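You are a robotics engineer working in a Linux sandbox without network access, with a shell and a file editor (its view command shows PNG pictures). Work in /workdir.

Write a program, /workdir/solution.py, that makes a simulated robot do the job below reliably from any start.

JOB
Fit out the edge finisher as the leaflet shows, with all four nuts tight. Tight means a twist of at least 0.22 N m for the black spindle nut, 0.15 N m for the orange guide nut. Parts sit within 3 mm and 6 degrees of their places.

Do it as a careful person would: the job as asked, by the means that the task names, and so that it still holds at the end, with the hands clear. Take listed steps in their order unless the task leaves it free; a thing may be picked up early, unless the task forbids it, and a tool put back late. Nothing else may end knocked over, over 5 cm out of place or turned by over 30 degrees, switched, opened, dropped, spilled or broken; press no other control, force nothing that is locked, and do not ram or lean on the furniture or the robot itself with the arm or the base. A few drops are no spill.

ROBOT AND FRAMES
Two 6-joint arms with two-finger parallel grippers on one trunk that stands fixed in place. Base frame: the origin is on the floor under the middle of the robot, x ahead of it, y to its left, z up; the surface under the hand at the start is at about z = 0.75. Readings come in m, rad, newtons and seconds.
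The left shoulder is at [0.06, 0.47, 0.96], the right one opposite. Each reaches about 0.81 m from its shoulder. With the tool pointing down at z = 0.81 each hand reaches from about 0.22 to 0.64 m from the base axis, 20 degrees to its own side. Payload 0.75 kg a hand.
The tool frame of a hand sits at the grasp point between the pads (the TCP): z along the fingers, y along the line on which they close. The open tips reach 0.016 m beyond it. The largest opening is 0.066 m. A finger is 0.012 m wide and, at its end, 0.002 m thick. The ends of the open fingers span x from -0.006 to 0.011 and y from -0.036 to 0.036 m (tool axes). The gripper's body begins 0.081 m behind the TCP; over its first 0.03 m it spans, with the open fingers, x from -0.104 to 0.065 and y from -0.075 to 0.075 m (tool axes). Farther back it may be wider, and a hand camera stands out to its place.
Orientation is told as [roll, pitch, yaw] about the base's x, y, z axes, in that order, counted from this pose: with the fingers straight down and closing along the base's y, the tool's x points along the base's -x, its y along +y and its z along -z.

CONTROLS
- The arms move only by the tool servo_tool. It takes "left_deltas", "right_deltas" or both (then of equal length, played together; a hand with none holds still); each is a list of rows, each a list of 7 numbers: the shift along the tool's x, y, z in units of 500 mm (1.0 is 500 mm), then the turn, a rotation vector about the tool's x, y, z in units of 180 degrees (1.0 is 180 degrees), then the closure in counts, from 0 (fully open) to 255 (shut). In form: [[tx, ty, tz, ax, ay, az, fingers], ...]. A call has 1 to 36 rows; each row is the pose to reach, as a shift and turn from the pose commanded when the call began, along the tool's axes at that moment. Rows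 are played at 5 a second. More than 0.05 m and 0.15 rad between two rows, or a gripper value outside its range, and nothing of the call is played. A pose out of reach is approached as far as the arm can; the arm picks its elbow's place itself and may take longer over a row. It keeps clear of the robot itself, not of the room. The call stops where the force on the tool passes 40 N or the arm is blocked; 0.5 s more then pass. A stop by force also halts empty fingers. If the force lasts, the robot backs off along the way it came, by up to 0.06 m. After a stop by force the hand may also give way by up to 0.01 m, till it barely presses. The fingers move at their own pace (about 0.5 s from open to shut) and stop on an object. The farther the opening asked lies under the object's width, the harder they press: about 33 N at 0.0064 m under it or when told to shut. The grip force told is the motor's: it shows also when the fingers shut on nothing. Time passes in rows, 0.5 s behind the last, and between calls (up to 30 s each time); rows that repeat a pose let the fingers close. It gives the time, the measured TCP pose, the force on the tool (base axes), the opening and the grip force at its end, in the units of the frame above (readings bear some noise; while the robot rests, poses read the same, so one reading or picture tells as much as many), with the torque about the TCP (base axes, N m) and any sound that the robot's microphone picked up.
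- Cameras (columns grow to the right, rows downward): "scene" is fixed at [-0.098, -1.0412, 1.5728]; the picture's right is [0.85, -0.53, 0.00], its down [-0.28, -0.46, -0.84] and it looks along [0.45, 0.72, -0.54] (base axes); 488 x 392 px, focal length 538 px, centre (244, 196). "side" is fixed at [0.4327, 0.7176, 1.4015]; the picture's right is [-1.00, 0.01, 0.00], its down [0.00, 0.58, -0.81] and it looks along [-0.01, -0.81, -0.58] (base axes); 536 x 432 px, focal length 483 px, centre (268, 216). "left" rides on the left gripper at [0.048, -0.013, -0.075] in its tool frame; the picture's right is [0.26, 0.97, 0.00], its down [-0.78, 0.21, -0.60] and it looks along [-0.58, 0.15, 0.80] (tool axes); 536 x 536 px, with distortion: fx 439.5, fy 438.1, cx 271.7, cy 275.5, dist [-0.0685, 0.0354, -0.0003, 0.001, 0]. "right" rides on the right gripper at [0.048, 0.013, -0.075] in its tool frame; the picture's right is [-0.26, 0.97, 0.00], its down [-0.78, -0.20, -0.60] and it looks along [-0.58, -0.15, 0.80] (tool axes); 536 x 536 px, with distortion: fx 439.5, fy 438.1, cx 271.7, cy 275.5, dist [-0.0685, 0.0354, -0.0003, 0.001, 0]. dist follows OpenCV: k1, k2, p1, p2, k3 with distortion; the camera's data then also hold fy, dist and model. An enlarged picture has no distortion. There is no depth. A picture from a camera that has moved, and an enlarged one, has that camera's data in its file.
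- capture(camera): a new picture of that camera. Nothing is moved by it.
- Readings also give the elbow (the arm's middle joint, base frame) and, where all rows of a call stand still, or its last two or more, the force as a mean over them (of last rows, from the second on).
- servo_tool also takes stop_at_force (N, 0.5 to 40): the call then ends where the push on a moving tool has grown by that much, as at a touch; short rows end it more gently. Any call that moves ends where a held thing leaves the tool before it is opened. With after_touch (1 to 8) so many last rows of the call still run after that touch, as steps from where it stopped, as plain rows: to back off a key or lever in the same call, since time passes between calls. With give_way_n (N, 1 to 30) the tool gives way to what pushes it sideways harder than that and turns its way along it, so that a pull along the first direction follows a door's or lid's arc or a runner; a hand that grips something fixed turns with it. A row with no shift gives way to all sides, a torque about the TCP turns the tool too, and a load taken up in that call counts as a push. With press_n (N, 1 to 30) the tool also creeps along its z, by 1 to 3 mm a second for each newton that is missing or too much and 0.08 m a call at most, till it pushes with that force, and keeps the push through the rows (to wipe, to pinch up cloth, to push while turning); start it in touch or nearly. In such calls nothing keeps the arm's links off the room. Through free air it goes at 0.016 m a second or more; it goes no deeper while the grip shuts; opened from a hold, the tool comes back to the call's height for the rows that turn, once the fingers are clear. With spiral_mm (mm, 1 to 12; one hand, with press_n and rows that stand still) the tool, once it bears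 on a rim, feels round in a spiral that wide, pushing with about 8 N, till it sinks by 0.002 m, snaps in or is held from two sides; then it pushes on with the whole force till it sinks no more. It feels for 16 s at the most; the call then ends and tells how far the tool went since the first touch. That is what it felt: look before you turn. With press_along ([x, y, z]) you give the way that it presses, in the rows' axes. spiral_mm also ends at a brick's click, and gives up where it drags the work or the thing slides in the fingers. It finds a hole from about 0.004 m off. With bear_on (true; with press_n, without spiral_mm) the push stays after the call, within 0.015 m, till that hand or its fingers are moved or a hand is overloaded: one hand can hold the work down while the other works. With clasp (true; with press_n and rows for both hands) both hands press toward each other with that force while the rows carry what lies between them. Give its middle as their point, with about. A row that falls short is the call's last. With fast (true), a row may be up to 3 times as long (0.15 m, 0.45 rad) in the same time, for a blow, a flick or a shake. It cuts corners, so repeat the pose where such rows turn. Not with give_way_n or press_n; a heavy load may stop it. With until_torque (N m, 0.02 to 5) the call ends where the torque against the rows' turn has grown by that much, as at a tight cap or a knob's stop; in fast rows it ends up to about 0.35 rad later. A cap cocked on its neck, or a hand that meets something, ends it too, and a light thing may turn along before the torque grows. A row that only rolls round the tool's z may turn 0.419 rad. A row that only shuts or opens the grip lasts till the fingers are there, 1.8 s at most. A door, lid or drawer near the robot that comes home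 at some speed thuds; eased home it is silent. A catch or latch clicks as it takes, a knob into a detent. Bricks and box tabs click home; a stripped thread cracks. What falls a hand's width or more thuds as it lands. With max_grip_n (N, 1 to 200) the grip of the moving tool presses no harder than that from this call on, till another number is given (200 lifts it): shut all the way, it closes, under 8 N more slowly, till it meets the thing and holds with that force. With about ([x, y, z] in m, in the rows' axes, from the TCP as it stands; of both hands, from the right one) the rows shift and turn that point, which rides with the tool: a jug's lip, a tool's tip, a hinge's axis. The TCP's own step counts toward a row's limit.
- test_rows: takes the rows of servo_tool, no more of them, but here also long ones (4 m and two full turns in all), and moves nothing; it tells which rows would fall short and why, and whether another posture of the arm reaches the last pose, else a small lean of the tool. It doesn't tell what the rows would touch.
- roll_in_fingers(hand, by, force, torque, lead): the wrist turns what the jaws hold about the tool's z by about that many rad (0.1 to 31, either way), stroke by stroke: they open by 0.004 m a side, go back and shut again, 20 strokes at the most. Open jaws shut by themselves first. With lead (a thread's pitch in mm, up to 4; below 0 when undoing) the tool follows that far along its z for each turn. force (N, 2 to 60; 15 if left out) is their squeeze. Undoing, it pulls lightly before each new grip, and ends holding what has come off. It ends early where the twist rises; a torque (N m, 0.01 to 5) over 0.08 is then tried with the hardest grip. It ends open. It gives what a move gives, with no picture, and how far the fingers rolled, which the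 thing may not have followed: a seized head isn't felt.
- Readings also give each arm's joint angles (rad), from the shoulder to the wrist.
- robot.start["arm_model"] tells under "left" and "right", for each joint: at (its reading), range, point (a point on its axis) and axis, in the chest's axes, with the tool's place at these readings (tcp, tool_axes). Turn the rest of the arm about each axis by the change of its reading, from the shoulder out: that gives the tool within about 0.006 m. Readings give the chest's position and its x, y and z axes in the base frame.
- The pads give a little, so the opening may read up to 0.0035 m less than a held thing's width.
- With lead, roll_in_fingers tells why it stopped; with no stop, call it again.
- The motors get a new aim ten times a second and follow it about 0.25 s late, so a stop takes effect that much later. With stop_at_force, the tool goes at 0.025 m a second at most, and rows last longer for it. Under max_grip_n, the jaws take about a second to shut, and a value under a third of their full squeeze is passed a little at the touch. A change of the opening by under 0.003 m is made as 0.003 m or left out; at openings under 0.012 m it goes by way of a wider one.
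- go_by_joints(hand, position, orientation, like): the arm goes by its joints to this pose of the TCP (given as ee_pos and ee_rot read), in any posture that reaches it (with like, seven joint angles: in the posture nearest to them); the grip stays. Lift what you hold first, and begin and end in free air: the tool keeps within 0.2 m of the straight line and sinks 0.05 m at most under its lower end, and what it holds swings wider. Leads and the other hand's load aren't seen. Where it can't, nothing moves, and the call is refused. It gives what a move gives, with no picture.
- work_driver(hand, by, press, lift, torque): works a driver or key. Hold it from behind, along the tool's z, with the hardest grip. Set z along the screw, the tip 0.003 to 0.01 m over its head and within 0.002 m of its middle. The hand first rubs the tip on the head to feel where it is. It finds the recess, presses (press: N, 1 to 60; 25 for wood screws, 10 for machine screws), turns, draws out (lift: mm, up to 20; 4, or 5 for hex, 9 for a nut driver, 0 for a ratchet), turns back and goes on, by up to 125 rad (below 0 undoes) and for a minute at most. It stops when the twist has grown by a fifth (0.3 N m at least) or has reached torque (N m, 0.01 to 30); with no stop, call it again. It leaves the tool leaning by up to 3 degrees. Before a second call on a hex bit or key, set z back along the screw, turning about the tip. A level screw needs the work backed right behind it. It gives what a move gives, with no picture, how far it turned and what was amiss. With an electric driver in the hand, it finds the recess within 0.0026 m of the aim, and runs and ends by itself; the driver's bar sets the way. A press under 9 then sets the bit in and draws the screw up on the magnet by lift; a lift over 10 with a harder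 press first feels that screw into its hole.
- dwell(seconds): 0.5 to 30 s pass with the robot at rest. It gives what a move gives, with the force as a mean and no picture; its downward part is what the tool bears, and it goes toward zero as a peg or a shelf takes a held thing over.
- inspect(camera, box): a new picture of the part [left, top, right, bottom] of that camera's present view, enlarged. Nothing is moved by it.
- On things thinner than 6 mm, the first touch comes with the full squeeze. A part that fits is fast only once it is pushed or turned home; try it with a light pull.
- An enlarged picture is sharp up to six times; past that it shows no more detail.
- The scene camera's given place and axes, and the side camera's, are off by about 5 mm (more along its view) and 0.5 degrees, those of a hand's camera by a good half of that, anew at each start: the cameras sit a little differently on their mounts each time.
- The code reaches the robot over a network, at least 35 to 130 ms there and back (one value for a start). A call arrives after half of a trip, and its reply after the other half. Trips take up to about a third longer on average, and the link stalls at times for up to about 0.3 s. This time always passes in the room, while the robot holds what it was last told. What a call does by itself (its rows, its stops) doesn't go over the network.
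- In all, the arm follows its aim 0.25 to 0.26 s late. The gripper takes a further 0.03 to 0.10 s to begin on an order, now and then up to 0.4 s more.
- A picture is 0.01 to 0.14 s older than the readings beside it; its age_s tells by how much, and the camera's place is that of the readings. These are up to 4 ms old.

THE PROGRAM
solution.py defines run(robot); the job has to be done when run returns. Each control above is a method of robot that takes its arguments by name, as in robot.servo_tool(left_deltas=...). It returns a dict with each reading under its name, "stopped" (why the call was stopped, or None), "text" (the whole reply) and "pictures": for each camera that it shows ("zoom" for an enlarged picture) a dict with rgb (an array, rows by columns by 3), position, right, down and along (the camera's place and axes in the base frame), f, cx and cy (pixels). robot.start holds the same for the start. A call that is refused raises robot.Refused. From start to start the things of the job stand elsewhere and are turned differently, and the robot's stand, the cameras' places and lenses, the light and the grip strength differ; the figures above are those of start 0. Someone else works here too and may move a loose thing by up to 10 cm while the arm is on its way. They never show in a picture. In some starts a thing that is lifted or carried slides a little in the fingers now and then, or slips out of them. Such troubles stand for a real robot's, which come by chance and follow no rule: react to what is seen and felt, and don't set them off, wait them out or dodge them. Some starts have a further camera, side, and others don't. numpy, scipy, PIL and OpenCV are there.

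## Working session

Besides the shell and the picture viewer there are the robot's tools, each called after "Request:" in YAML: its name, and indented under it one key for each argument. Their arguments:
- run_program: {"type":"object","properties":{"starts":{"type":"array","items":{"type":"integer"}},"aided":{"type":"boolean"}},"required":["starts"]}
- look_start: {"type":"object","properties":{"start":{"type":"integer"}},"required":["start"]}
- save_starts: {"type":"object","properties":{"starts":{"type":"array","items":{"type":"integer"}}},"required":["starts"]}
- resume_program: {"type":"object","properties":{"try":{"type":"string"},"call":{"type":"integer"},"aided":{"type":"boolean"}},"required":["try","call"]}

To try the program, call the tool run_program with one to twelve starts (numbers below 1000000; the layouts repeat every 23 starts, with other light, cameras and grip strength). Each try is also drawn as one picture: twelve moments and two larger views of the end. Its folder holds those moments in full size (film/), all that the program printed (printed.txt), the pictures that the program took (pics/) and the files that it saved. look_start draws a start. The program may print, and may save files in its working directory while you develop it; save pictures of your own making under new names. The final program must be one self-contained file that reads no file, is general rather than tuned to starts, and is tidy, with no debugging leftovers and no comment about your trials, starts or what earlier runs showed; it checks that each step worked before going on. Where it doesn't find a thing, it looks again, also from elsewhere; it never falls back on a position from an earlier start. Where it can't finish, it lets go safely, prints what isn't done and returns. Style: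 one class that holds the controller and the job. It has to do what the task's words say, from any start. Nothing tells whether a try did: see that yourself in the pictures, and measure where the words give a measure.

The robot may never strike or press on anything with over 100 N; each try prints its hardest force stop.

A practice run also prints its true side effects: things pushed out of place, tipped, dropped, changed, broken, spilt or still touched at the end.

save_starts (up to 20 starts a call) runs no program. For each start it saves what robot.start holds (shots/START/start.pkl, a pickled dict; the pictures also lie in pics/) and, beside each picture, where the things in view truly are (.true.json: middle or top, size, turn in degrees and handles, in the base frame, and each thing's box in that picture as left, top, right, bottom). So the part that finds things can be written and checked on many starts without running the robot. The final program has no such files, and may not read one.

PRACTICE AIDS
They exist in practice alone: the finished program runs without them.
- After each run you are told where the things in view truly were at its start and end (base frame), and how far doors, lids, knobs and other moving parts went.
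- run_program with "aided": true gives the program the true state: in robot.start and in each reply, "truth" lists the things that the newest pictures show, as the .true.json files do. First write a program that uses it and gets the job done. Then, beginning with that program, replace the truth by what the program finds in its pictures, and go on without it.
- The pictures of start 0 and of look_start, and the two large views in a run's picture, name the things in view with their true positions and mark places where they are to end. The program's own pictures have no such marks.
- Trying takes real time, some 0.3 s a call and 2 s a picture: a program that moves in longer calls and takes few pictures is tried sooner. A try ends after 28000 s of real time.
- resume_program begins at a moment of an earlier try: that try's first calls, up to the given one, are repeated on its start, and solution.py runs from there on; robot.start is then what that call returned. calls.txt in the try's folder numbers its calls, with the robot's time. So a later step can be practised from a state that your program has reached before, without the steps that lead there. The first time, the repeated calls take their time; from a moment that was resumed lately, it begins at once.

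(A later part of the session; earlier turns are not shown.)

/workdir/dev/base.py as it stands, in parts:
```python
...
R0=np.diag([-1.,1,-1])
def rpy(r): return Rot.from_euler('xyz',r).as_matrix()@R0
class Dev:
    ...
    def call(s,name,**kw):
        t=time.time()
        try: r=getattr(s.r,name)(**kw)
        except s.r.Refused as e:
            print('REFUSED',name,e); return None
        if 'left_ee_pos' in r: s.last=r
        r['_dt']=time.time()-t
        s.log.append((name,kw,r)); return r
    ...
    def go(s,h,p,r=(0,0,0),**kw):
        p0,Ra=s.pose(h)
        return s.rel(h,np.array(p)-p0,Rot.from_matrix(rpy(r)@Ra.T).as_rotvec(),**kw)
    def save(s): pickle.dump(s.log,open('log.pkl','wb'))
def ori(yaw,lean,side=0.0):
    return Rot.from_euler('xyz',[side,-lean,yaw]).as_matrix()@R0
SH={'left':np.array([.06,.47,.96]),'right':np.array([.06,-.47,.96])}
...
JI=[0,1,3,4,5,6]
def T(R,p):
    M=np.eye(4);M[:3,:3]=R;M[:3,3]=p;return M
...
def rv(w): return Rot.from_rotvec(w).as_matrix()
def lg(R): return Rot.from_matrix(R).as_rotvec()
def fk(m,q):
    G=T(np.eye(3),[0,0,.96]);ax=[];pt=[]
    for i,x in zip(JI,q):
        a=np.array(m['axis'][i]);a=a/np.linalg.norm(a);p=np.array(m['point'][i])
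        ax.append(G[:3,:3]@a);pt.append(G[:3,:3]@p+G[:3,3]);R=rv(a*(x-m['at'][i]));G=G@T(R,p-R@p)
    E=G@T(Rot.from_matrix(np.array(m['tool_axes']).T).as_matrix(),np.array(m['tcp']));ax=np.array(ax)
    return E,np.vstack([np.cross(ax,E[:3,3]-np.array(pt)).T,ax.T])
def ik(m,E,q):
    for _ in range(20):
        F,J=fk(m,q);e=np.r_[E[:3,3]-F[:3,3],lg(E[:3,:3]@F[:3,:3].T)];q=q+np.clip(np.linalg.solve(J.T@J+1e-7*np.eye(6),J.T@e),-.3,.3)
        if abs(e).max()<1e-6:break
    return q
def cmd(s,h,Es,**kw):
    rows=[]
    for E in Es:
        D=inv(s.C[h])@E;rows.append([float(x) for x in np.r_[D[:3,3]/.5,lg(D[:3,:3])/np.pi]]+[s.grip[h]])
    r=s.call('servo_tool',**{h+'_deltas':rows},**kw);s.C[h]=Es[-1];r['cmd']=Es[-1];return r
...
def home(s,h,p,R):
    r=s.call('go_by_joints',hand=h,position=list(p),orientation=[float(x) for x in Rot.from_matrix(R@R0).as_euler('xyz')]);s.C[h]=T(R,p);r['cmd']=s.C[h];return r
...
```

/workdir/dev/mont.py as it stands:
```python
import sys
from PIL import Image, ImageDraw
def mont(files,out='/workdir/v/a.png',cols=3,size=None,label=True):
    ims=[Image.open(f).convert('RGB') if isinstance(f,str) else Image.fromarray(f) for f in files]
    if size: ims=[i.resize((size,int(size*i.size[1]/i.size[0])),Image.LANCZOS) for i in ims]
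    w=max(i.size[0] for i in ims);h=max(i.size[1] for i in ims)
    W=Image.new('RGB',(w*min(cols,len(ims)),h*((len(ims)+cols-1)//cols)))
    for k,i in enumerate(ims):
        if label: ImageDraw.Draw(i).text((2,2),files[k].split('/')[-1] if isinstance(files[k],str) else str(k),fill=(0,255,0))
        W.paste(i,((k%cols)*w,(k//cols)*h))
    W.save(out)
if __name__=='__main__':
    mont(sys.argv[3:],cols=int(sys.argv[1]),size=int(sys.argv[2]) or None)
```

```bash
cd /workdir; d=$(ls -d runs/* | tail -1); cat $d/o.txt | tr -s ' '
```

```text
home c [0. 0. 0.] m [-4.5 -2.8 -7.4] [-13. 15.4 -1.6] [-7.3 -8.6 -0.6] 4.5
h0 c [0. 0. 0.] m [-2.6 -1. -7.8] [-10.8 13.3 -2.6] [-8.1 -8.6 -1.7] 5.3
h0 c [0. 0. 0.] m [-2.5 -0.9 -7.8] [-10.8 13.3 -2.6] [-7.6 -8.9 -1.4] 6.0
h0 c [0. 0. 0.] m [-2.4 -0.9 -7.7] [-10.8 13.3 -2.6] [-6.8 -7.7 -1.9] 6.8
h0 c [0. 0. 0.] m [-2.3 -0.9 -7.7] [-10.8 13.3 -2.6] [-7.1 -6.8 -1. ] 7.6
h4 c [0. 0. 0.] m [-2.1 -0.8 -7.6] [-10.8 13.3 -2.6] [-6. -6.7 -0.3] 9.2
h4 c [0. 0. 0.] m [-2. -0.9 -7.5] [-10.8 13.3 -2.6] [-5.7 -5.8 -0.5] 10.8
h0 c [ 0. 0. -2.] m [-1.7 -0.6 -7.6] [-9.4 11.9 -2.6] [0.8 1.8 2.5] 11.5
h0 c [ 0. 0. -4.] m [-1.2 -0.1 -8. ] [-6.5 9.1 -2.6] [-0.1 -0.5 1.4] 12.3
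h0 c [ 0. 0. -6.] m [-1. 0.3 -9.4] [-5.1 7.7 -2.6] [0.6 1.3 2.9] 13.1
h0 c [ 0. 0. -8.] m [ -1.6 -0.4 -13.2] [-7.9 10.5 -2.6] [1.3 2.1 1.9] 13.8
h0 c [ 0. 0. -10.] m [ -1.9 -1.1 -16.5] [-7.9 10.5 -2.6] [1.7 1.6 3.5] 14.6
h0 c [ 0. 0. -12.] m [ -1.8 -1. -16.8] [-7.9 10.5 -2.6] [ 0.5 -0.3 2.9] 15.4
h0 c [ 0. 0. -14.] m [ -1.4 -0.6 -17.6] [-5.8 8.4 -1.6] [0.5 0.9 3.4] 16.1
h0 c [ 0. 0. -16.] m [ -1.5 -0.8 -20.5] [-7.2 9.8 -1.6] [-2.2 0.1 1.2] 16.9
h0 c [ 0. 0. -16.] m [ -1.5 -0.7 -20.9] [-7.9 10.5 -1.6] [-0.2 0. 1.6] 17.7
h0 c [ 0. 0. -16.] m [ -1.6 -0.8 -21.1] [-7.9 10.5 -1.6] [-1.8 -0.8 1.4] 18.5
h0 c [ 0. 0. -14.] m [ -1.5 -0.9 -21.3] [-7.9 10.5 -1.6] [-2.2 -2.1 0.1] 19.3
h0 c [ 0. 0. -12.] m [ -2.2 -1.8 -21.7] [-12.2 14.7 -1.6] [-4.1 -4.3 -0.6] 20.0
h0 c [ 0. 0. -10.] m [ -2.4 -2.2 -21.8] [-13. 15.4 -1.6] [-1.3 -1.8 -0.2] 20.8
h0 c [ 0. 0. -8.] m [ -3.2 -3. -20.6] [-18. 20.2 -2.6] [-6.9 -6.8 -2.7] 21.6
h0 c [ 0. 0. -6.] m [ -2.7 -2.6 -18.7] [-16.5 18.9 -2.6] [-5.7 -6.6 -1.6] 22.3
h0 c [ 0. 0. -4.] m [ -2.8 -2.8 -18.3] [-19.4 21.6 -2.6] [-5.6 -7.2 -1.6] 23.1
h0 c [ 0. 0. -2.] m [ -3. -2.8 -17.6] [-20.8 23. -1.6] [-5.4 -6.3 -2.5] 23.9
h0 c [0. 0. 0.] m [ -2.2 -2.4 -14.9] [-18.7 19.5 -1.8] [-6. -6.8 -2.6] 24.6
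h4 c [0. 0. 0.] m [ -2.1 -2.3 -14.6] [-18.7 19.5 -1.8] [-4.8 -5.2 -1.9] 26.2
h4 c [0. 0. 0.] m [ -2.4 -2. -14.2] [-18.7 19.5 -1.8] [-4.8 -4.6 -1.4] 27.8
h0 c [1. 1. 0.] m [ -1.6 -1.5 -11.8] [-15.8 18.1 -1.6] [-7. -6.7 -2.1] 28.6
h0 c [2. 2. 0.] m [-0.8 -0.1 -8.6] [-12.2 14.7 -2.6] [-8.2 -8.9 -1.9] 29.4
h0 c [3. 3. 0.] m [ 0.5 1.4 -8.4] [-10.8 13.3 -3.6] [-8.1 -9.2 -1.9] 30.2
h0 c [4. 4. 0.] m [ 1.5 2.3 -9. ] [-12.2 14.7 -1.6] [-8.3 -9.3 -2.1] 31.0
h0 c [5. 5. 0.] m [ 2.6 3.5 -7.6] [-10.8 13.3 -3.6] [-8.1 -8.9 -2.2] 31.7
h0 c [6. 6. 0.] m [ 3.6 4.6 -8. ] [-10.8 13.3 -3.6] [-8.8 -9.6 -1.4] 32.5
h0 c [5. 5. 0.] m [ 3.6 4.7 -8. ] [-10.8 13.3 -3.6] [-2.7 -3.2 0.2] 33.3
h0 c [4. 4. 0.] m [ 3.3 4.1 -9.4] [-12.9 15.4 -3.6] [3.2 3.6 1.8] 34.0
h0 c [3. 3. 0.] m [ 2.2 3. -13.8] [-18. 20.3 -3.6] [4.6 5.8 1.9] 34.8
h0 c [2. 2. 0.] m [ 0.7 1.3 -18.1] [-24.4 26.5 -1.6] [5.8 7.1 1.8] 35.6
h0 c [1. 1. 0.] m [ -0.4 0.3 -20.7] [-28. 30. -1.6] [6.8 7.5 0.9] 36.4
h0 c [0. 0. 0.] m [ -1.8 -1.6 -25.8] [-35.8 34.9 -3. ] [8.1 9.7 0.3] 37.1
h0 c [ 1. -1. 0.] m [ -2.4 -2.4 -28.1] [-37.3 36.2 -1. ] [ 8. 9.1 -0.1] 37.9
h0 c [ 2. -2. 0.] m [ -1.1 -3.6 -27.9] [-37.3 36.2 -1. ] [5.1 6.6 0.1] 38.7
h0 c [ 3. -3. 0.] m [ -0.9 -3.9 -27.8] [-37.3 36.2 -1. ] [7.9 9.2 0.4] 39.5
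h0 c [ 4. -4. 0.] m [ -0.1 -5.2 -28.4] [-38.7 37.6 -1. ] [ 9.8 10. -0.2] 40.2
h0 c [ 3. -3. 0.] m [ -0.1 -5.3 -28.3] [-38.7 37.6 -1. ] [6.7 7.1 0.1] 41.0
h0 c [ 2. -2. 0.] m [ 0. -5.3 -28.1] [-38.7 37.6 -1. ] [ 3.1 4.6 -1.7] 41.8
h0 c [ 1. -1. 0.] m [ 0. -5.2 -27.9] [-37.3 36.2 -1. ] [ 3.1 2.2 -2.1] 42.6
h0 c [0. 0. 0.] m [ -0.4 -4.7 -27.6] [-37.3 36.2 -1. ] [ 4.2 3.8 -1.5] 43.4
h4 c [ 0. 0. -2.] m [ -0.7 -4. -27.2] [-35.8 34.9 -2. ] [ 5.8 6.3 -0.4] 44.9
h4 c [ 0. 0. -4.] m [ -0.4 -3.6 -27.5] [-32.2 31.4 -2. ] [9. 8.5 0.1] 46.5
h4 c [ 0. 0. -6.] m [ -0.7 -3.5 -28.9] [-32.2 31.4 -2. ] [7.7 7.4 0.4] 48.1
h4 c [ 0. 0. -8.] m [ -1. -2.8 -28.7] [-28. 30. -1.6] [5.5 4.9 0.7] 49.7
h4 c [ 0. 0. -10.] m [ -0.6 -2. -28.5] [-25.9 27.9 -1.6] [5. 4.7 0.4] 51.2
h4 c [ 0. 0. -12.] m [ -0.4 -1.6 -29.3] [-23. 25.1 -2.6] [3.1 4.3 1.4] 52.8
h4 c [ 0. 0. -10.] m [ -0.5 -1.7 -29.4] [-23. 25.1 -0.6] [3.9 4.2 0.5] 54.4
h4 c [ 0. 0. -8.] m [ -1.2 -2.4 -29.1] [-26.6 28.6 -0.6] [-3.3 -4.3 -3.2] 56.0
h4 c [ 0. 0. -6.] m [ -1.4 -2.1 -27. ] [-26.6 28.6 -0.6] [ 0.1 0.2 -0.5] 57.5
h4 c [ 0. 0. -4.] m [ -1.4 -2.2 -26.1] [-28. 30. -0.6] [-3. -3.9 -2.3] 59.2
h4 c [ 0. 0. -2.] m [ -1.4 -2.3 -24.2] [-29.4 31.4 -1.6] [-3.9 -3.2 -3.3] 60.8
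h4 c [0. 0. 0.] m [ -1.6 -2.6 -23.6] [-32.2 31.4 -2. ] [-1.1 -0.8 -2.1] 62.4
```

```bash
cd /workdir; cat > dev/e6.py <<'EOF'
def run(robot):
    d=Dev(robot); am=robot.start['arm_model']
    d.go('left',[0.25,0.45,1.0]); h='right'
    for p,R in (([0.44,-0.04,0.93],ori(0.8,0.2)),([0.33,-0.25,0.86],ori(0.,0.))):
        r=d.home(h,p,R)
        q=ik(am[h],d.C[h],np.array(r[h+'_joint angles'])[JI])
        for j,st,n in ((0,.001,8),(1,.003,12),(2,.003,12),(3,.002,6),(4,.002,8)):
            for s in [1]*n+[-1]*(2*n)+[1]*n:
                q=q.copy();q[j]+=s*st
                d.cmd(h,[fk(am[h],q)[0]]*2)
    d.save()
EOF
cat dev/base.py dev/e6.py > solution.py; python3 -c "import matplotlib; print(matplotlib.__version__)"
```

```text
Traceback (most recent call last):
  File "<string>", line 1, in <module>
    import matplotlib; print(matplotlib.__version__)
    ^^^^^^^^^^^^^^^^^
ModuleNotFoundError: No module named 'matplotlib'
```

Request:
run_program:
  starts: [4]
  aided: true

```text
start 4: the program ran to its end; ended at 367 s after 371 calls; force stops 0; side effects: none; picture: runs/008_start4/film.png
truly, at the start (base frame, m): steel collar middle [0.292, 0.232, 0.754], turned 123.0 degrees; sanding drum middle [0.537, 0.274, 0.771], turned -158.0 degrees; steel collar middle [0.222, 0.315, 0.754], turned -121.0 degrees; steel collar middle [0.339, -0.15, 0.754], turned -97.0 degrees; grooved burnisher middle [0.336, 0.019, 0.766], turned 171.0 degrees; brass spacer middle [0.415, -0.317, 0.756], turned -12.0 degrees; felt buff middle [0.698, -0.209, 0.759], turned -83.0 degrees; steel collar middle [0.494, -0.183, 0.754], turned -91.0 degrees; strap guide middle [0.256, -0.13, 0.756], turned 92.0 degrees; beeswax stick middle [0.617, -0.217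, 0.777], turned -55.0 degrees; little gum jar middle [0.344, 0.161, 0.77], turned 165.0 degrees; black spindle nut middle [0.327, 0.358, 0.758], turned 0.0 degrees; orange guide nut middle [0.355, 0.227, 0.758], turned -11.0 degrees; black spindle nut middle [0.336, -0.271, 0.758], turned 46.0 degrees; orange guide nut middle [0.309, -0.072, 0.758], turned 13.0 degrees; leaflet middle [0.736, 0.085, 0.883], turned -89.0 degrees
truly, at the end (base frame, m): steel collar middle [0.292, 0.232, 0.754], turned 123.0 degrees; sanding drum middle [0.537, 0.274, 0.771], turned -158.0 degrees; steel collar middle [0.222, 0.315, 0.754], turned -121.0 degrees; steel collar middle [0.339, -0.15, 0.754], turned -97.0 degrees; grooved burnisher middle [0.336, 0.019, 0.766], turned 171.0 degrees; brass spacer middle [0.415, -0.317, 0.756], turned -12.0 degrees; felt buff middle [0.698, -0.209, 0.759], turned -83.0 degrees; steel collar middle [0.494, -0.183, 0.754], turned -91.0 degrees; strap guide middle [0.256, -0.13, 0.756], turned 92.0 degrees; beeswax stick middle [0.617, -0.217, 0.777], turned -55.0 degrees; little gum jar middle [0.344, 0.161, 0.77], turned 165.0 degrees; black spindle nut middle [0.327, 0.358, 0.758], turned 0.0 degrees; orange guide nut middle [0.355, 0.227, 0.758], turned -11.0 degrees; black spindle nut middle [0.336, -0.271, 0.758], turned 46.0 degrees; orange guide nut middle [0.309, -0.072, 0.758], turned 13.0 degrees; scrap tray middle [0.395, -0.433, 0.763], turned -90.0 degrees
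```

```bash
cd /workdir; cat > dev/plot.py <<'EOF'
import numpy as np,cv2
COL=[(0,0,0),(255,0,0),(0,160,0),(0,0,255),(200,0,200),(0,170,170),(200,130,0)]
def plot(panels,out='/workdir/v/a.png',W=1400,H=170):
    im=np.full((H*len(panels),W,3),255,'u1')
    for k,(name,ser) in enumerate(panels):
        lo=min(np.nanmin(s) for s in ser);hi=max(np.nanmax(s) for s in ser)+1e-9
        Y=lambda v:k*H+H-8-(v-lo)/(hi-lo)*(H-20)
        st=10**np.floor(np.log10((hi-lo)/2.5));st*=5 if (hi-lo)/st>14 else 2 if (hi-lo)/st>7 else 1
        for g in np.arange(np.ceil(lo/st),hi/st)*st:
            cv2.line(im,(40,int(Y(g))),(W,int(Y(g))),(220,220,220));cv2.putText(im,'%.4g'%g,(0,int(Y(g))+4),0,.35,(0,0,0))
        for s,c in zip(ser,COL):
            x=45+np.arange(len(s))*(W-50)/max(len(s)-1,1);P=np.stack([x,Y(np.array(s))],1)
            cv2.polylines(im,[(P*16).astype('i4')],False,c,1,cv2.LINE_AA,4)
        cv2.putText(im,name,(60,k*H+14),0,.5,(0,0,0))
    cv2.imwrite(out,im[...,::-1])
EOF
cat > dev/a5.py <<'EOF'
import sys,glob;sys.path.insert(0,'dev')
from base import *
from plot import plot
log=pickle.load(open(sorted(glob.glob('runs/*'))[-1]+'/log.pkl','rb'));m=log[0][2]['arm_model']['right'];h='right'
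D=[]
for n,kw,r in log:
    if 'cmd' in r:
        q0=np.array(r[h+'_joint angles'])[JI];q=ik(m,T(rpy(r[h+'_ee_rot']),r[h+'_ee_pos']),q0)
        qc=ik(m,r['cmd'],q0)
        if n!='servo_tool':b=qc
        D.append((qc-b,q-b,q0-b))
D=np.array(D)*1e3
plot([('j%d'%j,[D[:,0,j],D[:,1,j],D[:,2,j]]) for j in range(6)])
EOF
python3 dev/a5.py
```

```text
(no output)
```

View /workdir/v/a.png

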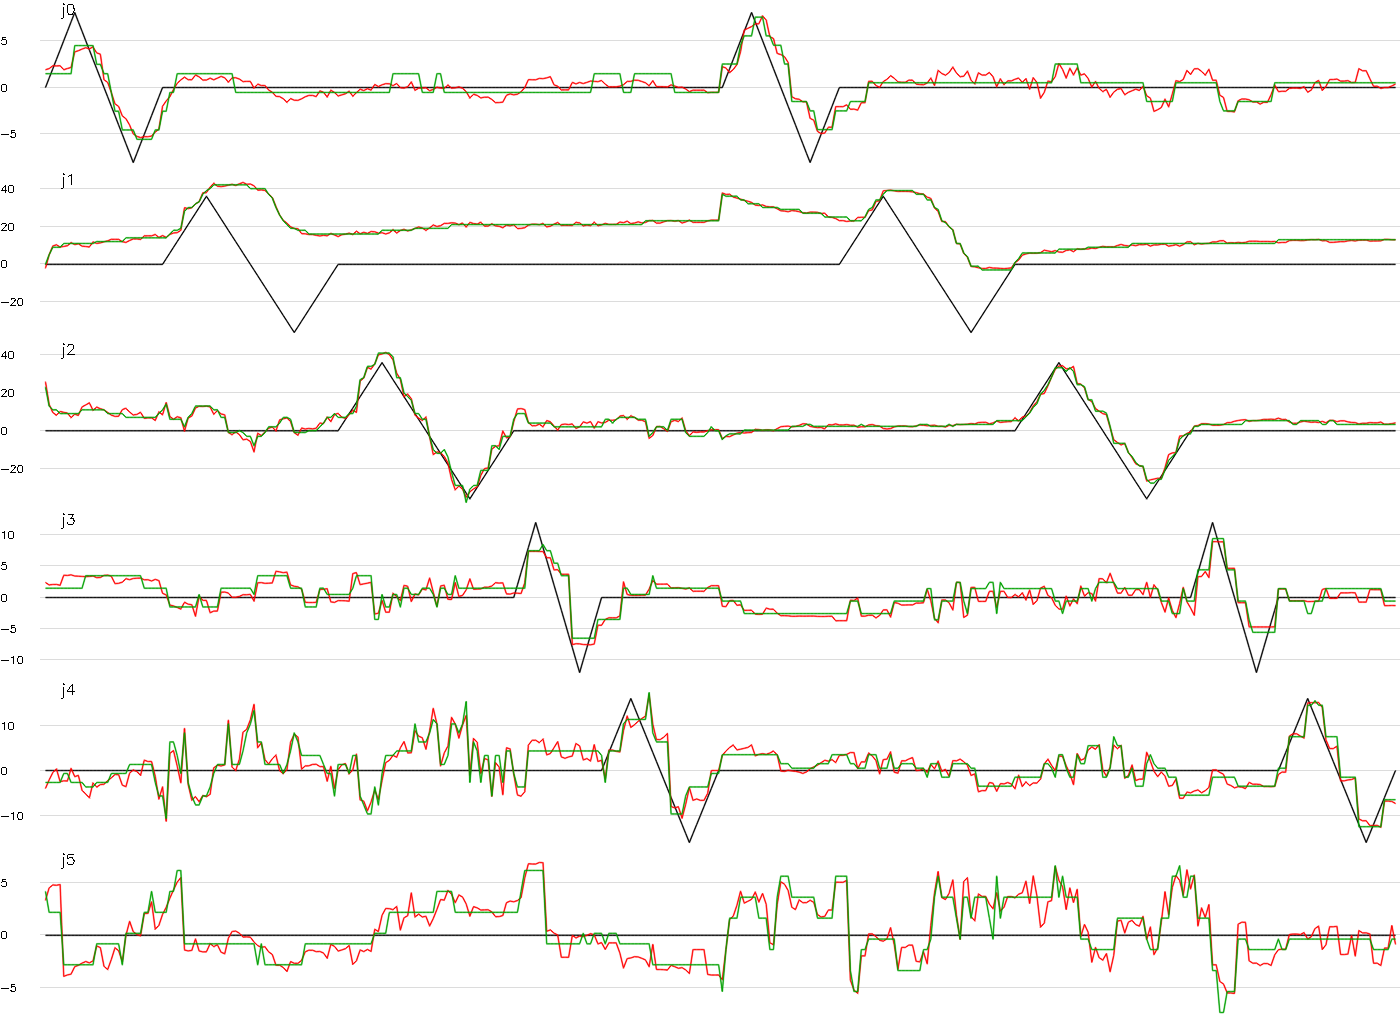

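```bash
cd /workdir; cat > dev/e7.py <<'EOF'
def run(robot):
    d=Dev(robot); am=robot.start['arm_model']
    h='right'
    p=np.array([0.45,-0.47,0.93]);R=ori(0,0.)
    r=d.home(h,p,R)
    for v in ([.0002,0,0,0,0,0],[0,.0002,0,0,0,0],[0,0,0,0,0,.001],[0,0,0,0,.001,0]):
        for k in range(34):
            p=p+v[:3];R=rv(v[3:])@R
            d.cmd(h,[T(R,p)]*2)
    d.save()
EOF
cat dev/base.py dev/e7.py > solution.py
```

```text
(no output)
```

Request:
run_program:
  starts: [4]
  aided: true

```text
start 4: the program ran to its end; ended at 134 s after 137 calls; force stops 0; side effects: none; picture: runs/009_start4/film.png
truly, at the start (base frame, m): steel collar middle [0.292, 0.232, 0.754], turned 123.0 degrees; sanding drum middle [0.537, 0.274, 0.771], turned -158.0 degrees; steel collar middle [0.222, 0.315, 0.754], turned -121.0 degrees; steel collar middle [0.339, -0.15, 0.754], turned -97.0 degrees; grooved burnisher middle [0.336, 0.019, 0.766], turned 171.0 degrees; brass spacer middle [0.415, -0.317, 0.756], turned -12.0 degrees; felt buff middle [0.698, -0.209, 0.759], turned -83.0 degrees; steel collar middle [0.494, -0.183, 0.754], turned -91.0 degrees; strap guide middle [0.256, -0.13, 0.756], turned 92.0 degrees; beeswax stick middle [0.617, -0.217, 0.777], turned -55.0 degrees; little gum jar middle [0.344, 0.161, 0.77], turned 165.0 degrees; black spindle nut middle [0.327, 0.358, 0.758], turned 0.0 degrees; orange guide nut middle [0.355, 0.227, 0.758], turned -11.0 degrees; black spindle nut middle [0.336, -0.271, 0.758], turned 46.0 degrees; orange guide nut middle [0.309, -0.072, 0.758], turned 13.0 degrees; leaflet middle [0.736, 0.085, 0.883], turned -89.0 degrees
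truly, at the end (base frame, m): steel collar middle [0.292, 0.232, 0.754], turned 123.0 degrees; sanding drum middle [0.537, 0.274, 0.771], turned -158.0 degrees; steel collar middle [0.222, 0.315, 0.754], turned -121.0 degrees; steel collar middle [0.339, -0.15, 0.754], turned -97.0 degrees; grooved burnisher middle [0.336, 0.019, 0.766], turned 171.0 degrees; brass spacer middle [0.415, -0.317, 0.756], turned -12.0 degrees; felt buff middle [0.698, -0.209, 0.759], turned -83.0 degrees; steel collar middle [0.494, -0.183, 0.754], turned -91.0 degrees; strap guide middle [0.256, -0.13, 0.756], turned 92.0 degrees; beeswax stick middle [0.617, -0.217, 0.777], turned -55.0 degrees; little gum jar middle [0.344, 0.161, 0.77], turned 165.0 degrees; black spindle nut middle [0.327, 0.358, 0.758], turned 0.0 degrees; orange guide nut middle [0.355, 0.227, 0.758], turned -11.0 degrees; black spindle nut middle [0.336, -0.271, 0.758], turned 46.0 degrees; orange guide nut middle [0.309, -0.072, 0.758], turned 13.0 degrees; scrap tray middle [0.395, -0.433, 0.763], turned -90.0 degrees
```

```bash
cd /workdir; cat > dev/a6.py <<'EOF'
import sys,glob;sys.path.insert(0,'dev')
from base import *
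from plot import plot
log=pickle.load(open(sorted(glob.glob('runs/*'))[-1]+'/log.pkl','rb'));h='right'
D=[]
for n,kw,r in log:
    if 'cmd' in r:
        c=np.r_[r['cmd'][:3,3],lg(r['cmd'][:3,:3]@R0)];m=np.r_[r[h+'_ee_pos'],lg(rpy(r[h+'_ee_rot'])@R0)]
        if n!='servo_tool':b=c
        D.append((c-b,m-b))
D=np.array(D)*1e3
plot([('c%d'%j,[D[:,0,j],D[:,1,j]]) for j in range(6)],W=1000,H=140)
EOF
python3 dev/a6.py
```

```text
(no output)
```

View /workdir/v/a.png

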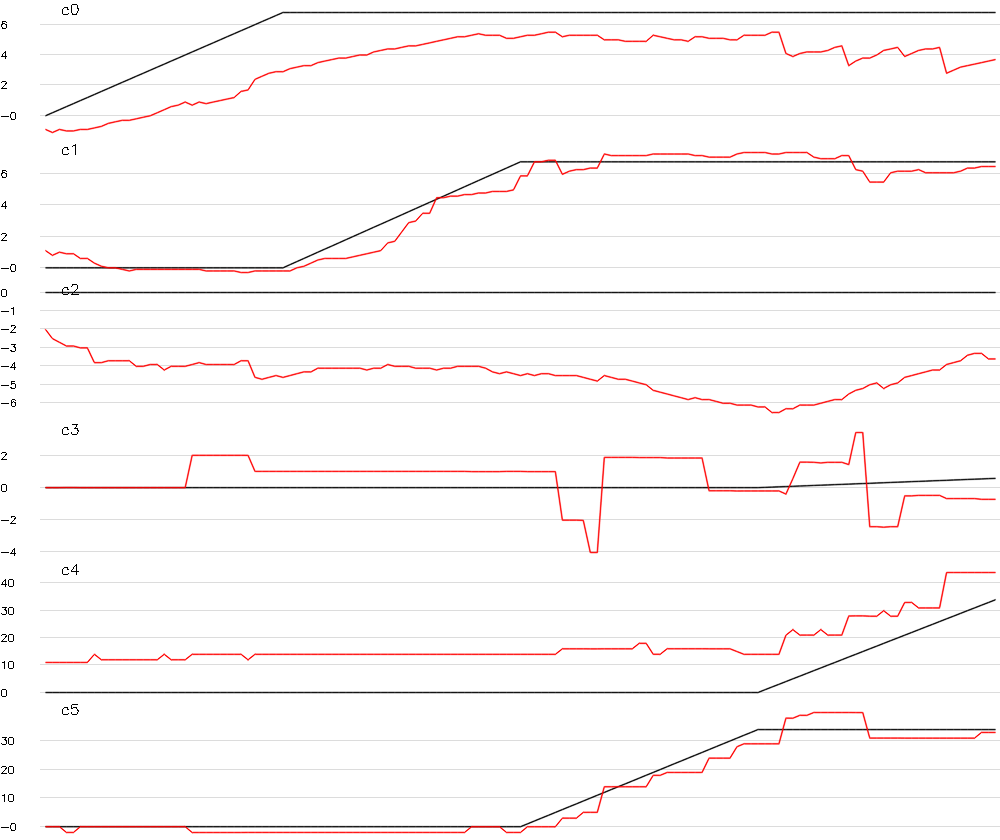

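```bash
cd /workdir; cat > dev/a6.py <<'EOF'
import sys,glob;sys.path.insert(0,'dev')
from base import *
from plot import plot
P=[]
for run in ('009','008'):
  log=pickle.load(open(glob.glob(f'runs/{run}*')[0]+'/log.pkl','rb'))
  for h in ('right','left'):
    m=log[0][2]['arm_model'][h];D=[]
    for n,kw,r in log[2:]:
        if h+'_ee_pos' in r:
            E=fk(m,np.array(r[h+'_joint angles'])[JI])[0]
            D.append(np.r_[r[h+'_ee_pos']-E[:3,3],r[h+'_ee_pos'],np.array(r['chest position'])-[0,0,.96],np.array(r['chest axes'])[[0,0,1],[1,2,2]]])
    D=np.array(D)*1e3
    P+=[(run+h+' read-fk',list(D[:,:3].T))]
    if h=='left':P+=[(run+h+' read',list((D[:,3:6]-D[0,3:6]).T))]
  P+=[('chest',list(D[:,6:].T))]
plot(P,W=1100,H=130)
EOF
python3 dev/a6.py
```

```text
(no output)
```

View /workdir/v/a.png

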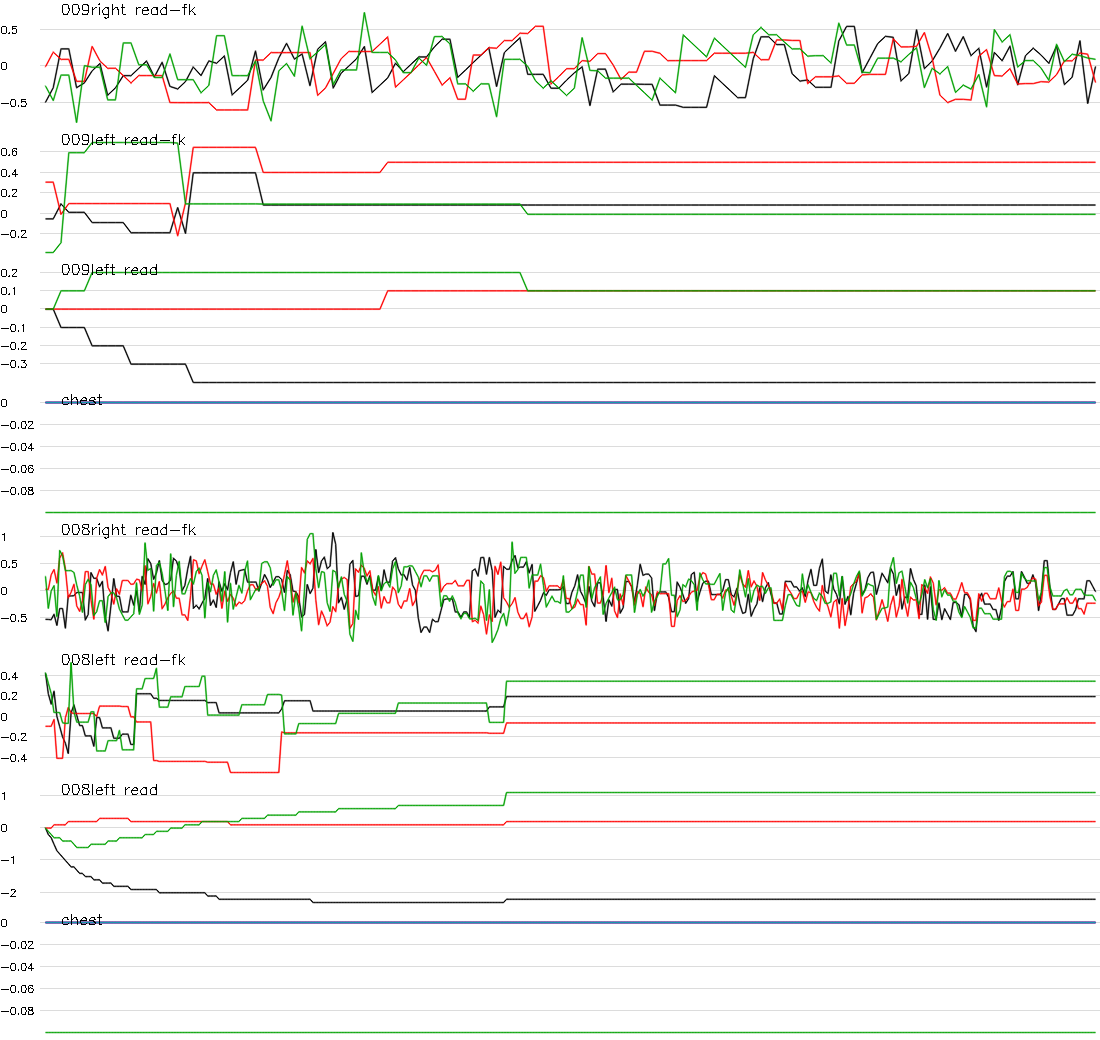

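```bash
cd /workdir; cat > dev/e8.py <<'EOF'
def run(robot):
    d=Dev(robot); am=robot.start['arm_model'];rng=np.random.default_rng(2)
    d.go('left',[0.25,0.5,1.0]);d.go('right',[0.25,-0.5,1.0])
    for h,o in (('right',-1),('left',1)):
        d.home(h,[0.25,0.5*o,1.0],ori(0,0))
        for r_,z,lean in ((.25,.9,0),(.33,.98,0),(.4,.88,0),(.48,.88,0),(.53,.97,0),(.57,.88,0),(.6,.95,.3),(.64,.9,.35)):
            a=-o*.55;p=SH[h]*[1,1,0]+[r_*np.cos(a),r_*np.sin(a),z];R=ori(a+rng.uniform(-.4,.4),lean)
            q=ik(am[h],d.C[h],np.array(d.last[h+'_joint angles'])[JI]);q1=ik(am[h],T(R,p),q)
            n=int(abs(q1-q).max()/.04)+1
            d.cmd(h,[fk(am[h],q+(q1-q)*k/n)[0] for k in range(1,n+1)][-36:])
            q=q1
            for k in range(6):
                sg=rng.choice([-1,1],6) if k%2==0 else -sg
                q2=q1+sg*[.015,.045,.04,.03,.03,.03]
                d.cmd(h,[fk(am[h],q+(q2-q)*t)[0] for t in (.3,.6,.8,.9,1,1)]);q=q2
                if k==3: d.call('dwell',seconds=3.)
        d.home(h,[0.25,0.5*o,1.0],ori(0,0))
    d.save()
EOF
cat dev/base.py dev/e8.py > solution.py
```

```text
(no output)
```

Request:
run_program:
  starts: [4,7]
  aided: true

```text
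start 4: the program ran to its end; ended at 294 s after 134 calls; force stops 0; side effects: none; picture: runs/010_start4/film.png
truly, at the start (base frame, m): steel collar middle [0.292, 0.232, 0.754], turned 123.0 degrees; sanding drum middle [0.537, 0.274, 0.771], turned -158.0 degrees; steel collar middle [0.222, 0.315, 0.754], turned -121.0 degrees; steel collar middle [0.339, -0.15, 0.754], turned -97.0 degrees; grooved burnisher middle [0.336, 0.019, 0.766], turned 171.0 degrees; brass spacer middle [0.415, -0.317, 0.756], turned -12.0 degrees; felt buff middle [0.698, -0.209, 0.759], turned -83.0 degrees; steel collar middle [0.494, -0.183, 0.754], turned -91.0 degrees; strap guide middle [0.256, -0.13, 0.756], turned 92.0 degrees; beeswax stick middle [0.617, -0.217, 0.777], turned -55.0 degrees; little gum jar middle [0.344, 0.161, 0.77], turned 165.0 degrees; black spindle nut middle [0.327, 0.358, 0.758], turned 0.0 degrees; orange guide nut middle [0.355, 0.227, 0.758], turned -11.0 degrees; black spindle nut middle [0.336, -0.271, 0.758], turned 46.0 degrees; orange guide nut middle [0.309, -0.072, 0.758], turned 13.0 degrees; leaflet middle [0.736, 0.085, 0.883], turned -89.0 degrees
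truly, at the end (base frame, m): steel collar middle [0.292, 0.232, 0.754], turned 123.0 degrees; sanding drum middle [0.537, 0.274, 0.771], turned -158.0 degrees; steel collar middle [0.222, 0.315, 0.754], turned -121.0 degrees; steel collar middle [0.339, -0.15, 0.754], turned -97.0 degrees; grooved burnisher middle [0.336, 0.019, 0.766], turned 171.0 degrees; brass spacer middle [0.415, -0.317, 0.756], turned -12.0 degrees; felt buff middle [0.698, -0.209, 0.759], turned -83.0 degrees; steel collar middle [0.494, -0.183, 0.754], turned -91.0 degrees; strap guide middle [0.256, -0.13, 0.756], turned 92.0 degrees; beeswax stick middle [0.617, -0.217, 0.777], turned -55.0 degrees; little gum jar middle [0.344, 0.161, 0.77], turned 165.0 degrees; black spindle nut middle [0.327, 0.358, 0.758], turned 0.0 degrees; orange guide nut middle [0.355, 0.227, 0.758], turned -11.0 degrees; black spindle nut middle [0.336, -0.271, 0.758], turned 46.0 degrees; orange guide nut middle [0.309, -0.072, 0.758], turned 13.0 degrees; care tray middle [0.396, 0.5, 0.764], turned -90.0 degrees

start 7: the program ran to its end; ended at 300 s after 134 calls; force stops 0; side effects: none; picture: runs/010_start7/film.png
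truly, at the start (base frame, m): steel collar middle [0.279, 0.129, 0.754], turned -57.0 degrees; sanding drum middle [0.433, 0.325, 0.771], turned 91.0 degrees; steel collar middle [0.251, 0.297, 0.754], turned -71.0 degrees; steel collar middle [0.245, -0.04, 0.754], turned 104.0 degrees; grooved burnisher middle [0.581, -0.095, 0.766], turned -16.0 degrees; brass spacer middle [0.248, -0.133, 0.756], turned -9.0 degrees; felt buff middle [0.441, -0.155, 0.759], turned -147.0 degrees; steel collar middle [0.363, -0.231, 0.754], turned -84.0 degrees; strap guide middle [0.329, -0.044, 0.756], turned -93.0 degrees; beeswax stick middle [0.53, -0.167, 0.777], turned 6.0 degrees; little gum jar middle [0.548, 0.057, 0.77], turned 164.0 degrees; black spindle nut middle [0.307, 0.401, 0.758], turned -28.0 degrees; orange guide nut middle [0.324, 0.342, 0.758], turned -139.0 degrees; black spindle nut middle [0.575, -0.027, 0.758], turned -86.0 degrees; orange guide nut middle [0.507, -0.233, 0.758], turned -148.0 degrees; care tray middle [0.396, 0.55, 0.764], turned -90.0 degrees
truly, at the end (base frame, m): steel collar middle [0.279, 0.129, 0.754], turned -57.0 degrees; sanding drum middle [0.433, 0.325, 0.771], turned 91.0 degrees; steel collar middle [0.251, 0.297, 0.754], turned -71.0 degrees; steel collar middle [0.245, -0.04, 0.754], turned 104.0 degrees; grooved burnisher middle [0.581, -0.095, 0.766], turned -16.0 degrees; brass spacer middle [0.248, -0.133, 0.756], turned -9.0 degrees; felt buff middle [0.441, -0.155, 0.759], turned -147.0 degrees; steel collar middle [0.363, -0.231, 0.754], turned -84.0 degrees; strap guide middle [0.329, -0.044, 0.756], turned -93.0 degrees; beeswax stick middle [0.53, -0.167, 0.777], turned 6.0 degrees; little gum jar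 middle [0.548, 0.057, 0.77], turned 164.0 degrees; black spindle nut middle [0.307, 0.401, 0.758], turned -28.0 degrees; orange guide nut middle [0.324, 0.342, 0.758], turned -139.0 degrees; black spindle nut middle [0.575, -0.027, 0.758], turned -86.0 degrees; orange guide nut middle [0.507, -0.233, 0.758], turned -148.0 degrees; care tray middle [0.396, 0.55, 0.764], turned -90.0 degrees
```

```bash
cd /workdir; cat > dev/a7.py <<'EOF'
import sys,glob;sys.path.insert(0,'dev')
from base import *
np.set_printoptions(linewidth=200,suppress=True,precision=0)
for run in sorted(glob.glob('runs/*'))[-2:]:
  log=pickle.load(open(run+'/log.pkl','rb'))
  for h in ('right','left'):
    m=log[0][2]['arm_model'][h];D=[];pc=None;cr=[]
    for n,kw,r in log:
        if n=='dwell' and pc is not None and lasth==h:
            q2=ik(m,T(rpy(r[h+'_ee_rot']),r[h+'_ee_pos']),q);cr.append((q2-q)*np.sign(D[-1][1]))
        if n=='servo_tool':lasth='right' if 'right_deltas' in kw else 'left'
        if 'cmd' in r and h+'_deltas' in kw:
            q0=np.array(r[h+'_joint angles'])[JI];q=ik(m,T(rpy(r[h+'_ee_rot']),r[h+'_ee_pos']),q0);qc=ik(m,r['cmd'],q0)
            D.append((qc-q,qc-pc if pc is not None else 0*q,q));pc=qc
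    D=np.array(D).reshape(8,7,3,6)[:,1:];print(run,h,'creep',np.mean(cr,0)*1e3)
    for d in D:
        ok=abs(d[:,1])>np.array([.015,.045,.04,.03,.03,.03])*1.5
        up=np.array([d[ok[:,j]&(d[:,1,j]>0),0,j].mean() for j in range(6)]);dn=np.array([d[ok[:,j]&(d[:,1,j]<0),0,j].mean() for j in range(6)])
        print('  q',(d[:,2].mean(0)*100)[[1,2,4]],'sag',(up+dn)*500,'d',(up-dn)*500)
EOF
python3 dev/a7.py
```

```text
runs/010_start4 right creep [ 0.  2.  4.  0.  1. -1.]
  q [-18. 236.  98.] sag [ -1. -14.  -4.   3.  -2.  -1.] d [ 0. 13.  5.  1.  8. -2.]
  q [ -4. 192. 129.] sag [  1. -17.  -7.  -1.   1.  -2.] d [ 4. 16.  7.  4.  1. -0.]
  q [ 30. 182. 104.] sag [  1. -19.  -4.   1.  -3.  -0.] d [ 2. 20.  7.  2.  5.  1.]
  q [ 55. 143. 119.] sag [ -1. -23.  -9.   1.   0.  -1.] d [ 3. 20.  7.  3.  3.  4.]
  q [ 68.  89. 160.] sag [  0. -25.  -6.   1.   2.  -1.] d [ 2. 25.  3.  2.  2.  4.]
  q [ 92.  76. 150.] sag [ -0. -28. -10.   0.   4.  -1.] d [ 2. 26.  4.  1. -3.  3.]
  q [ 75.  87. 127.] sag [  0. -27. -10.  -1.   2.   0.] d [ 3. 25. 10.  2.  2.  4.]
  q [ 93.  73. 118.] sag [  0. -28. -16.   1.   4.   0.] d [ 2. 19. 11.  3.  6.  5.]
runs/010_start4 left creep [ 0.  2.  0.  0. -0. -0.]
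  q [-18. 236.  99.] sag [  0. -13.  -5.  -0.  -1.   2.] d [-0. 14.  6.  2.  2.  2.]
  q [ -4. 191. 130.] sag [ -0. -17.  -4.   1.  -3.  -4.] d [ 3. 15.  9.  6.  3.  6.]
  q [ 30. 182. 104.] sag [ -0. -21.  -3.   1.  -2.  -0.] d [ 1. 18.  5.  5.  6.  1.]
  q [ 55. 143. 120.] sag [  2. -25.  -6.   0.  -1.  -1.] d [ 2. 20.  6.  3.  4.  4.]
  q [ 68.  89. 160.] sag [ -1. -26.  -7.   2.  -2.  -1.] d [ 2. 18.  9.  3.  8.  2.]
  q [ 92.  76. 150.] sag [  1. -30.  -6.   0.  -1.  -2.] d [ 3. 21. -1.  3.  0.  2.]
  q [ 76.  86. 128.] sag [ -2. -30.  -7.   3.  -3.  -2.] d [ 1. 20.  8.  3.  3.  1.]
  q [ 96.  65. 125.] sag [  0. -33.   5.  -1.  -7.   1.] d [ 3. 26. -5.  3. -2.  4.]
runs/010_start7 right creep [ 0.  2.  1.  0.  1. -0.]
  q [-18. 236.  99.] sag [  1. -15.  -4.   1.  -2.  -0.] d [ 2. 14.  6.  4.  4.  4.]
  q [ -4. 192. 129.] sag [  0. -17.  -5.   2.   0.  -0.] d [ 1. 17.  6.  5.  4.  3.]
  q [ 31. 182. 104.] sag [  0. -22.  -6.   1.  -0.  -2.] d [ 2. 19.  5.  3.  4.  2.]
  q [ 55. 143. 119.] sag [  0. -26.  -4.  -1.  -4.  -1.] d [ 2. 23.  9.  5.  7.  4.]
  q [ 68.  89. 160.] sag [ -1. -30.   1.   1.   1.   1.] d [ 3. 23. -3.  3.  7.  2.]
  q [ 92.  76. 150.] sag [  1. -31.  -8.  -1.  -0.   1.] d [ 3. 23.  5.  4.  5.  2.]
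  q [ 76.  86. 127.] sag [  0. -32.  -1.  -2.  -3.  -1.] d [ 2. 24.  7.  4.  5.  2.]
  q [ 93.  72. 118.] sag [  1. -28.  -8.   0.  -0.   1.] d [ 2. 23.  0.  5.  1.  2.]
runs/010_start7 left creep [1. 1. 3. 1. 1. 1.]
  q [-18. 236.  98.] sag [ -2. -13.  -5.   0.   2.  -3.] d [ 1. 13.  7.  2.  5.  4.]
  q [ -4. 192. 129.] sag [ -1. -14.  -8.  -0.   0.  -3.] d [ 4. 14.  7.  3.  4.  4.]
  q [ 30. 182. 104.] sag [ -0. -18.  -7.  -0.   0.   1.] d [ 2. 15.  7.  4.  4.  3.]
  q [ 55. 143. 120.] sag [  0. -26.  -4.  -1.  -5.   0.] d [ 3. 20.  8.  4. -0.  2.]
  q [ 68.  90. 160.] sag [  0. -25. -12.  -1.   3.   1.] d [ 2. 20.  3.  3.  4.  4.]
  q [ 92.  76. 150.] sag [  1. -28. -13.  -1.   2.   2.] d [ 2. 20. 15.  2.  7.  5.]
  q [ 76.  86. 128.] sag [ -1. -28.  -8.   2.   0.   1.] d [ 3. 21.  7.  2.  4.  4.]
  q [ 96.  66. 124.] sag [  1. -28. -11.  -4.   1.   1.] d [ 2. 24.  1.  0.  3.  4.]
```

```bash
cd /workdir; python3 - <<'EOF'
import sys;sys.path.insert(0,'dev')
import pickle,numpy as np
from mont import mont
log=pickle.load(open('runs/006_start4/log.pkl','rb'));ims=[]
for n,kw,r in log:
    if 'left_ee_pos' in r:last=r
    if n=='capture':
        h=kw['camera'];print(h,last[h+'_grip_width'],last[h+'_grasp_force'],end='; ')
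        ims.append((255*(r['pictures'][h]['rgb']/255)**.5).astype('u1'))
mont([ims[i] for i in (0,2,4,6,8,10)])
EOF
```

```text
left 0.066 0.1; left 0.0501 0.0; left 0.035 0.1; left 0.019 0.0; left 0.0 25.9; left 0.066 0.0; right 0.066 0.1; right 0.0501 0.0; right 0.035 0.1; right 0.019 0.0; right 0.0 25.1; right 0.066 0.0; 
```

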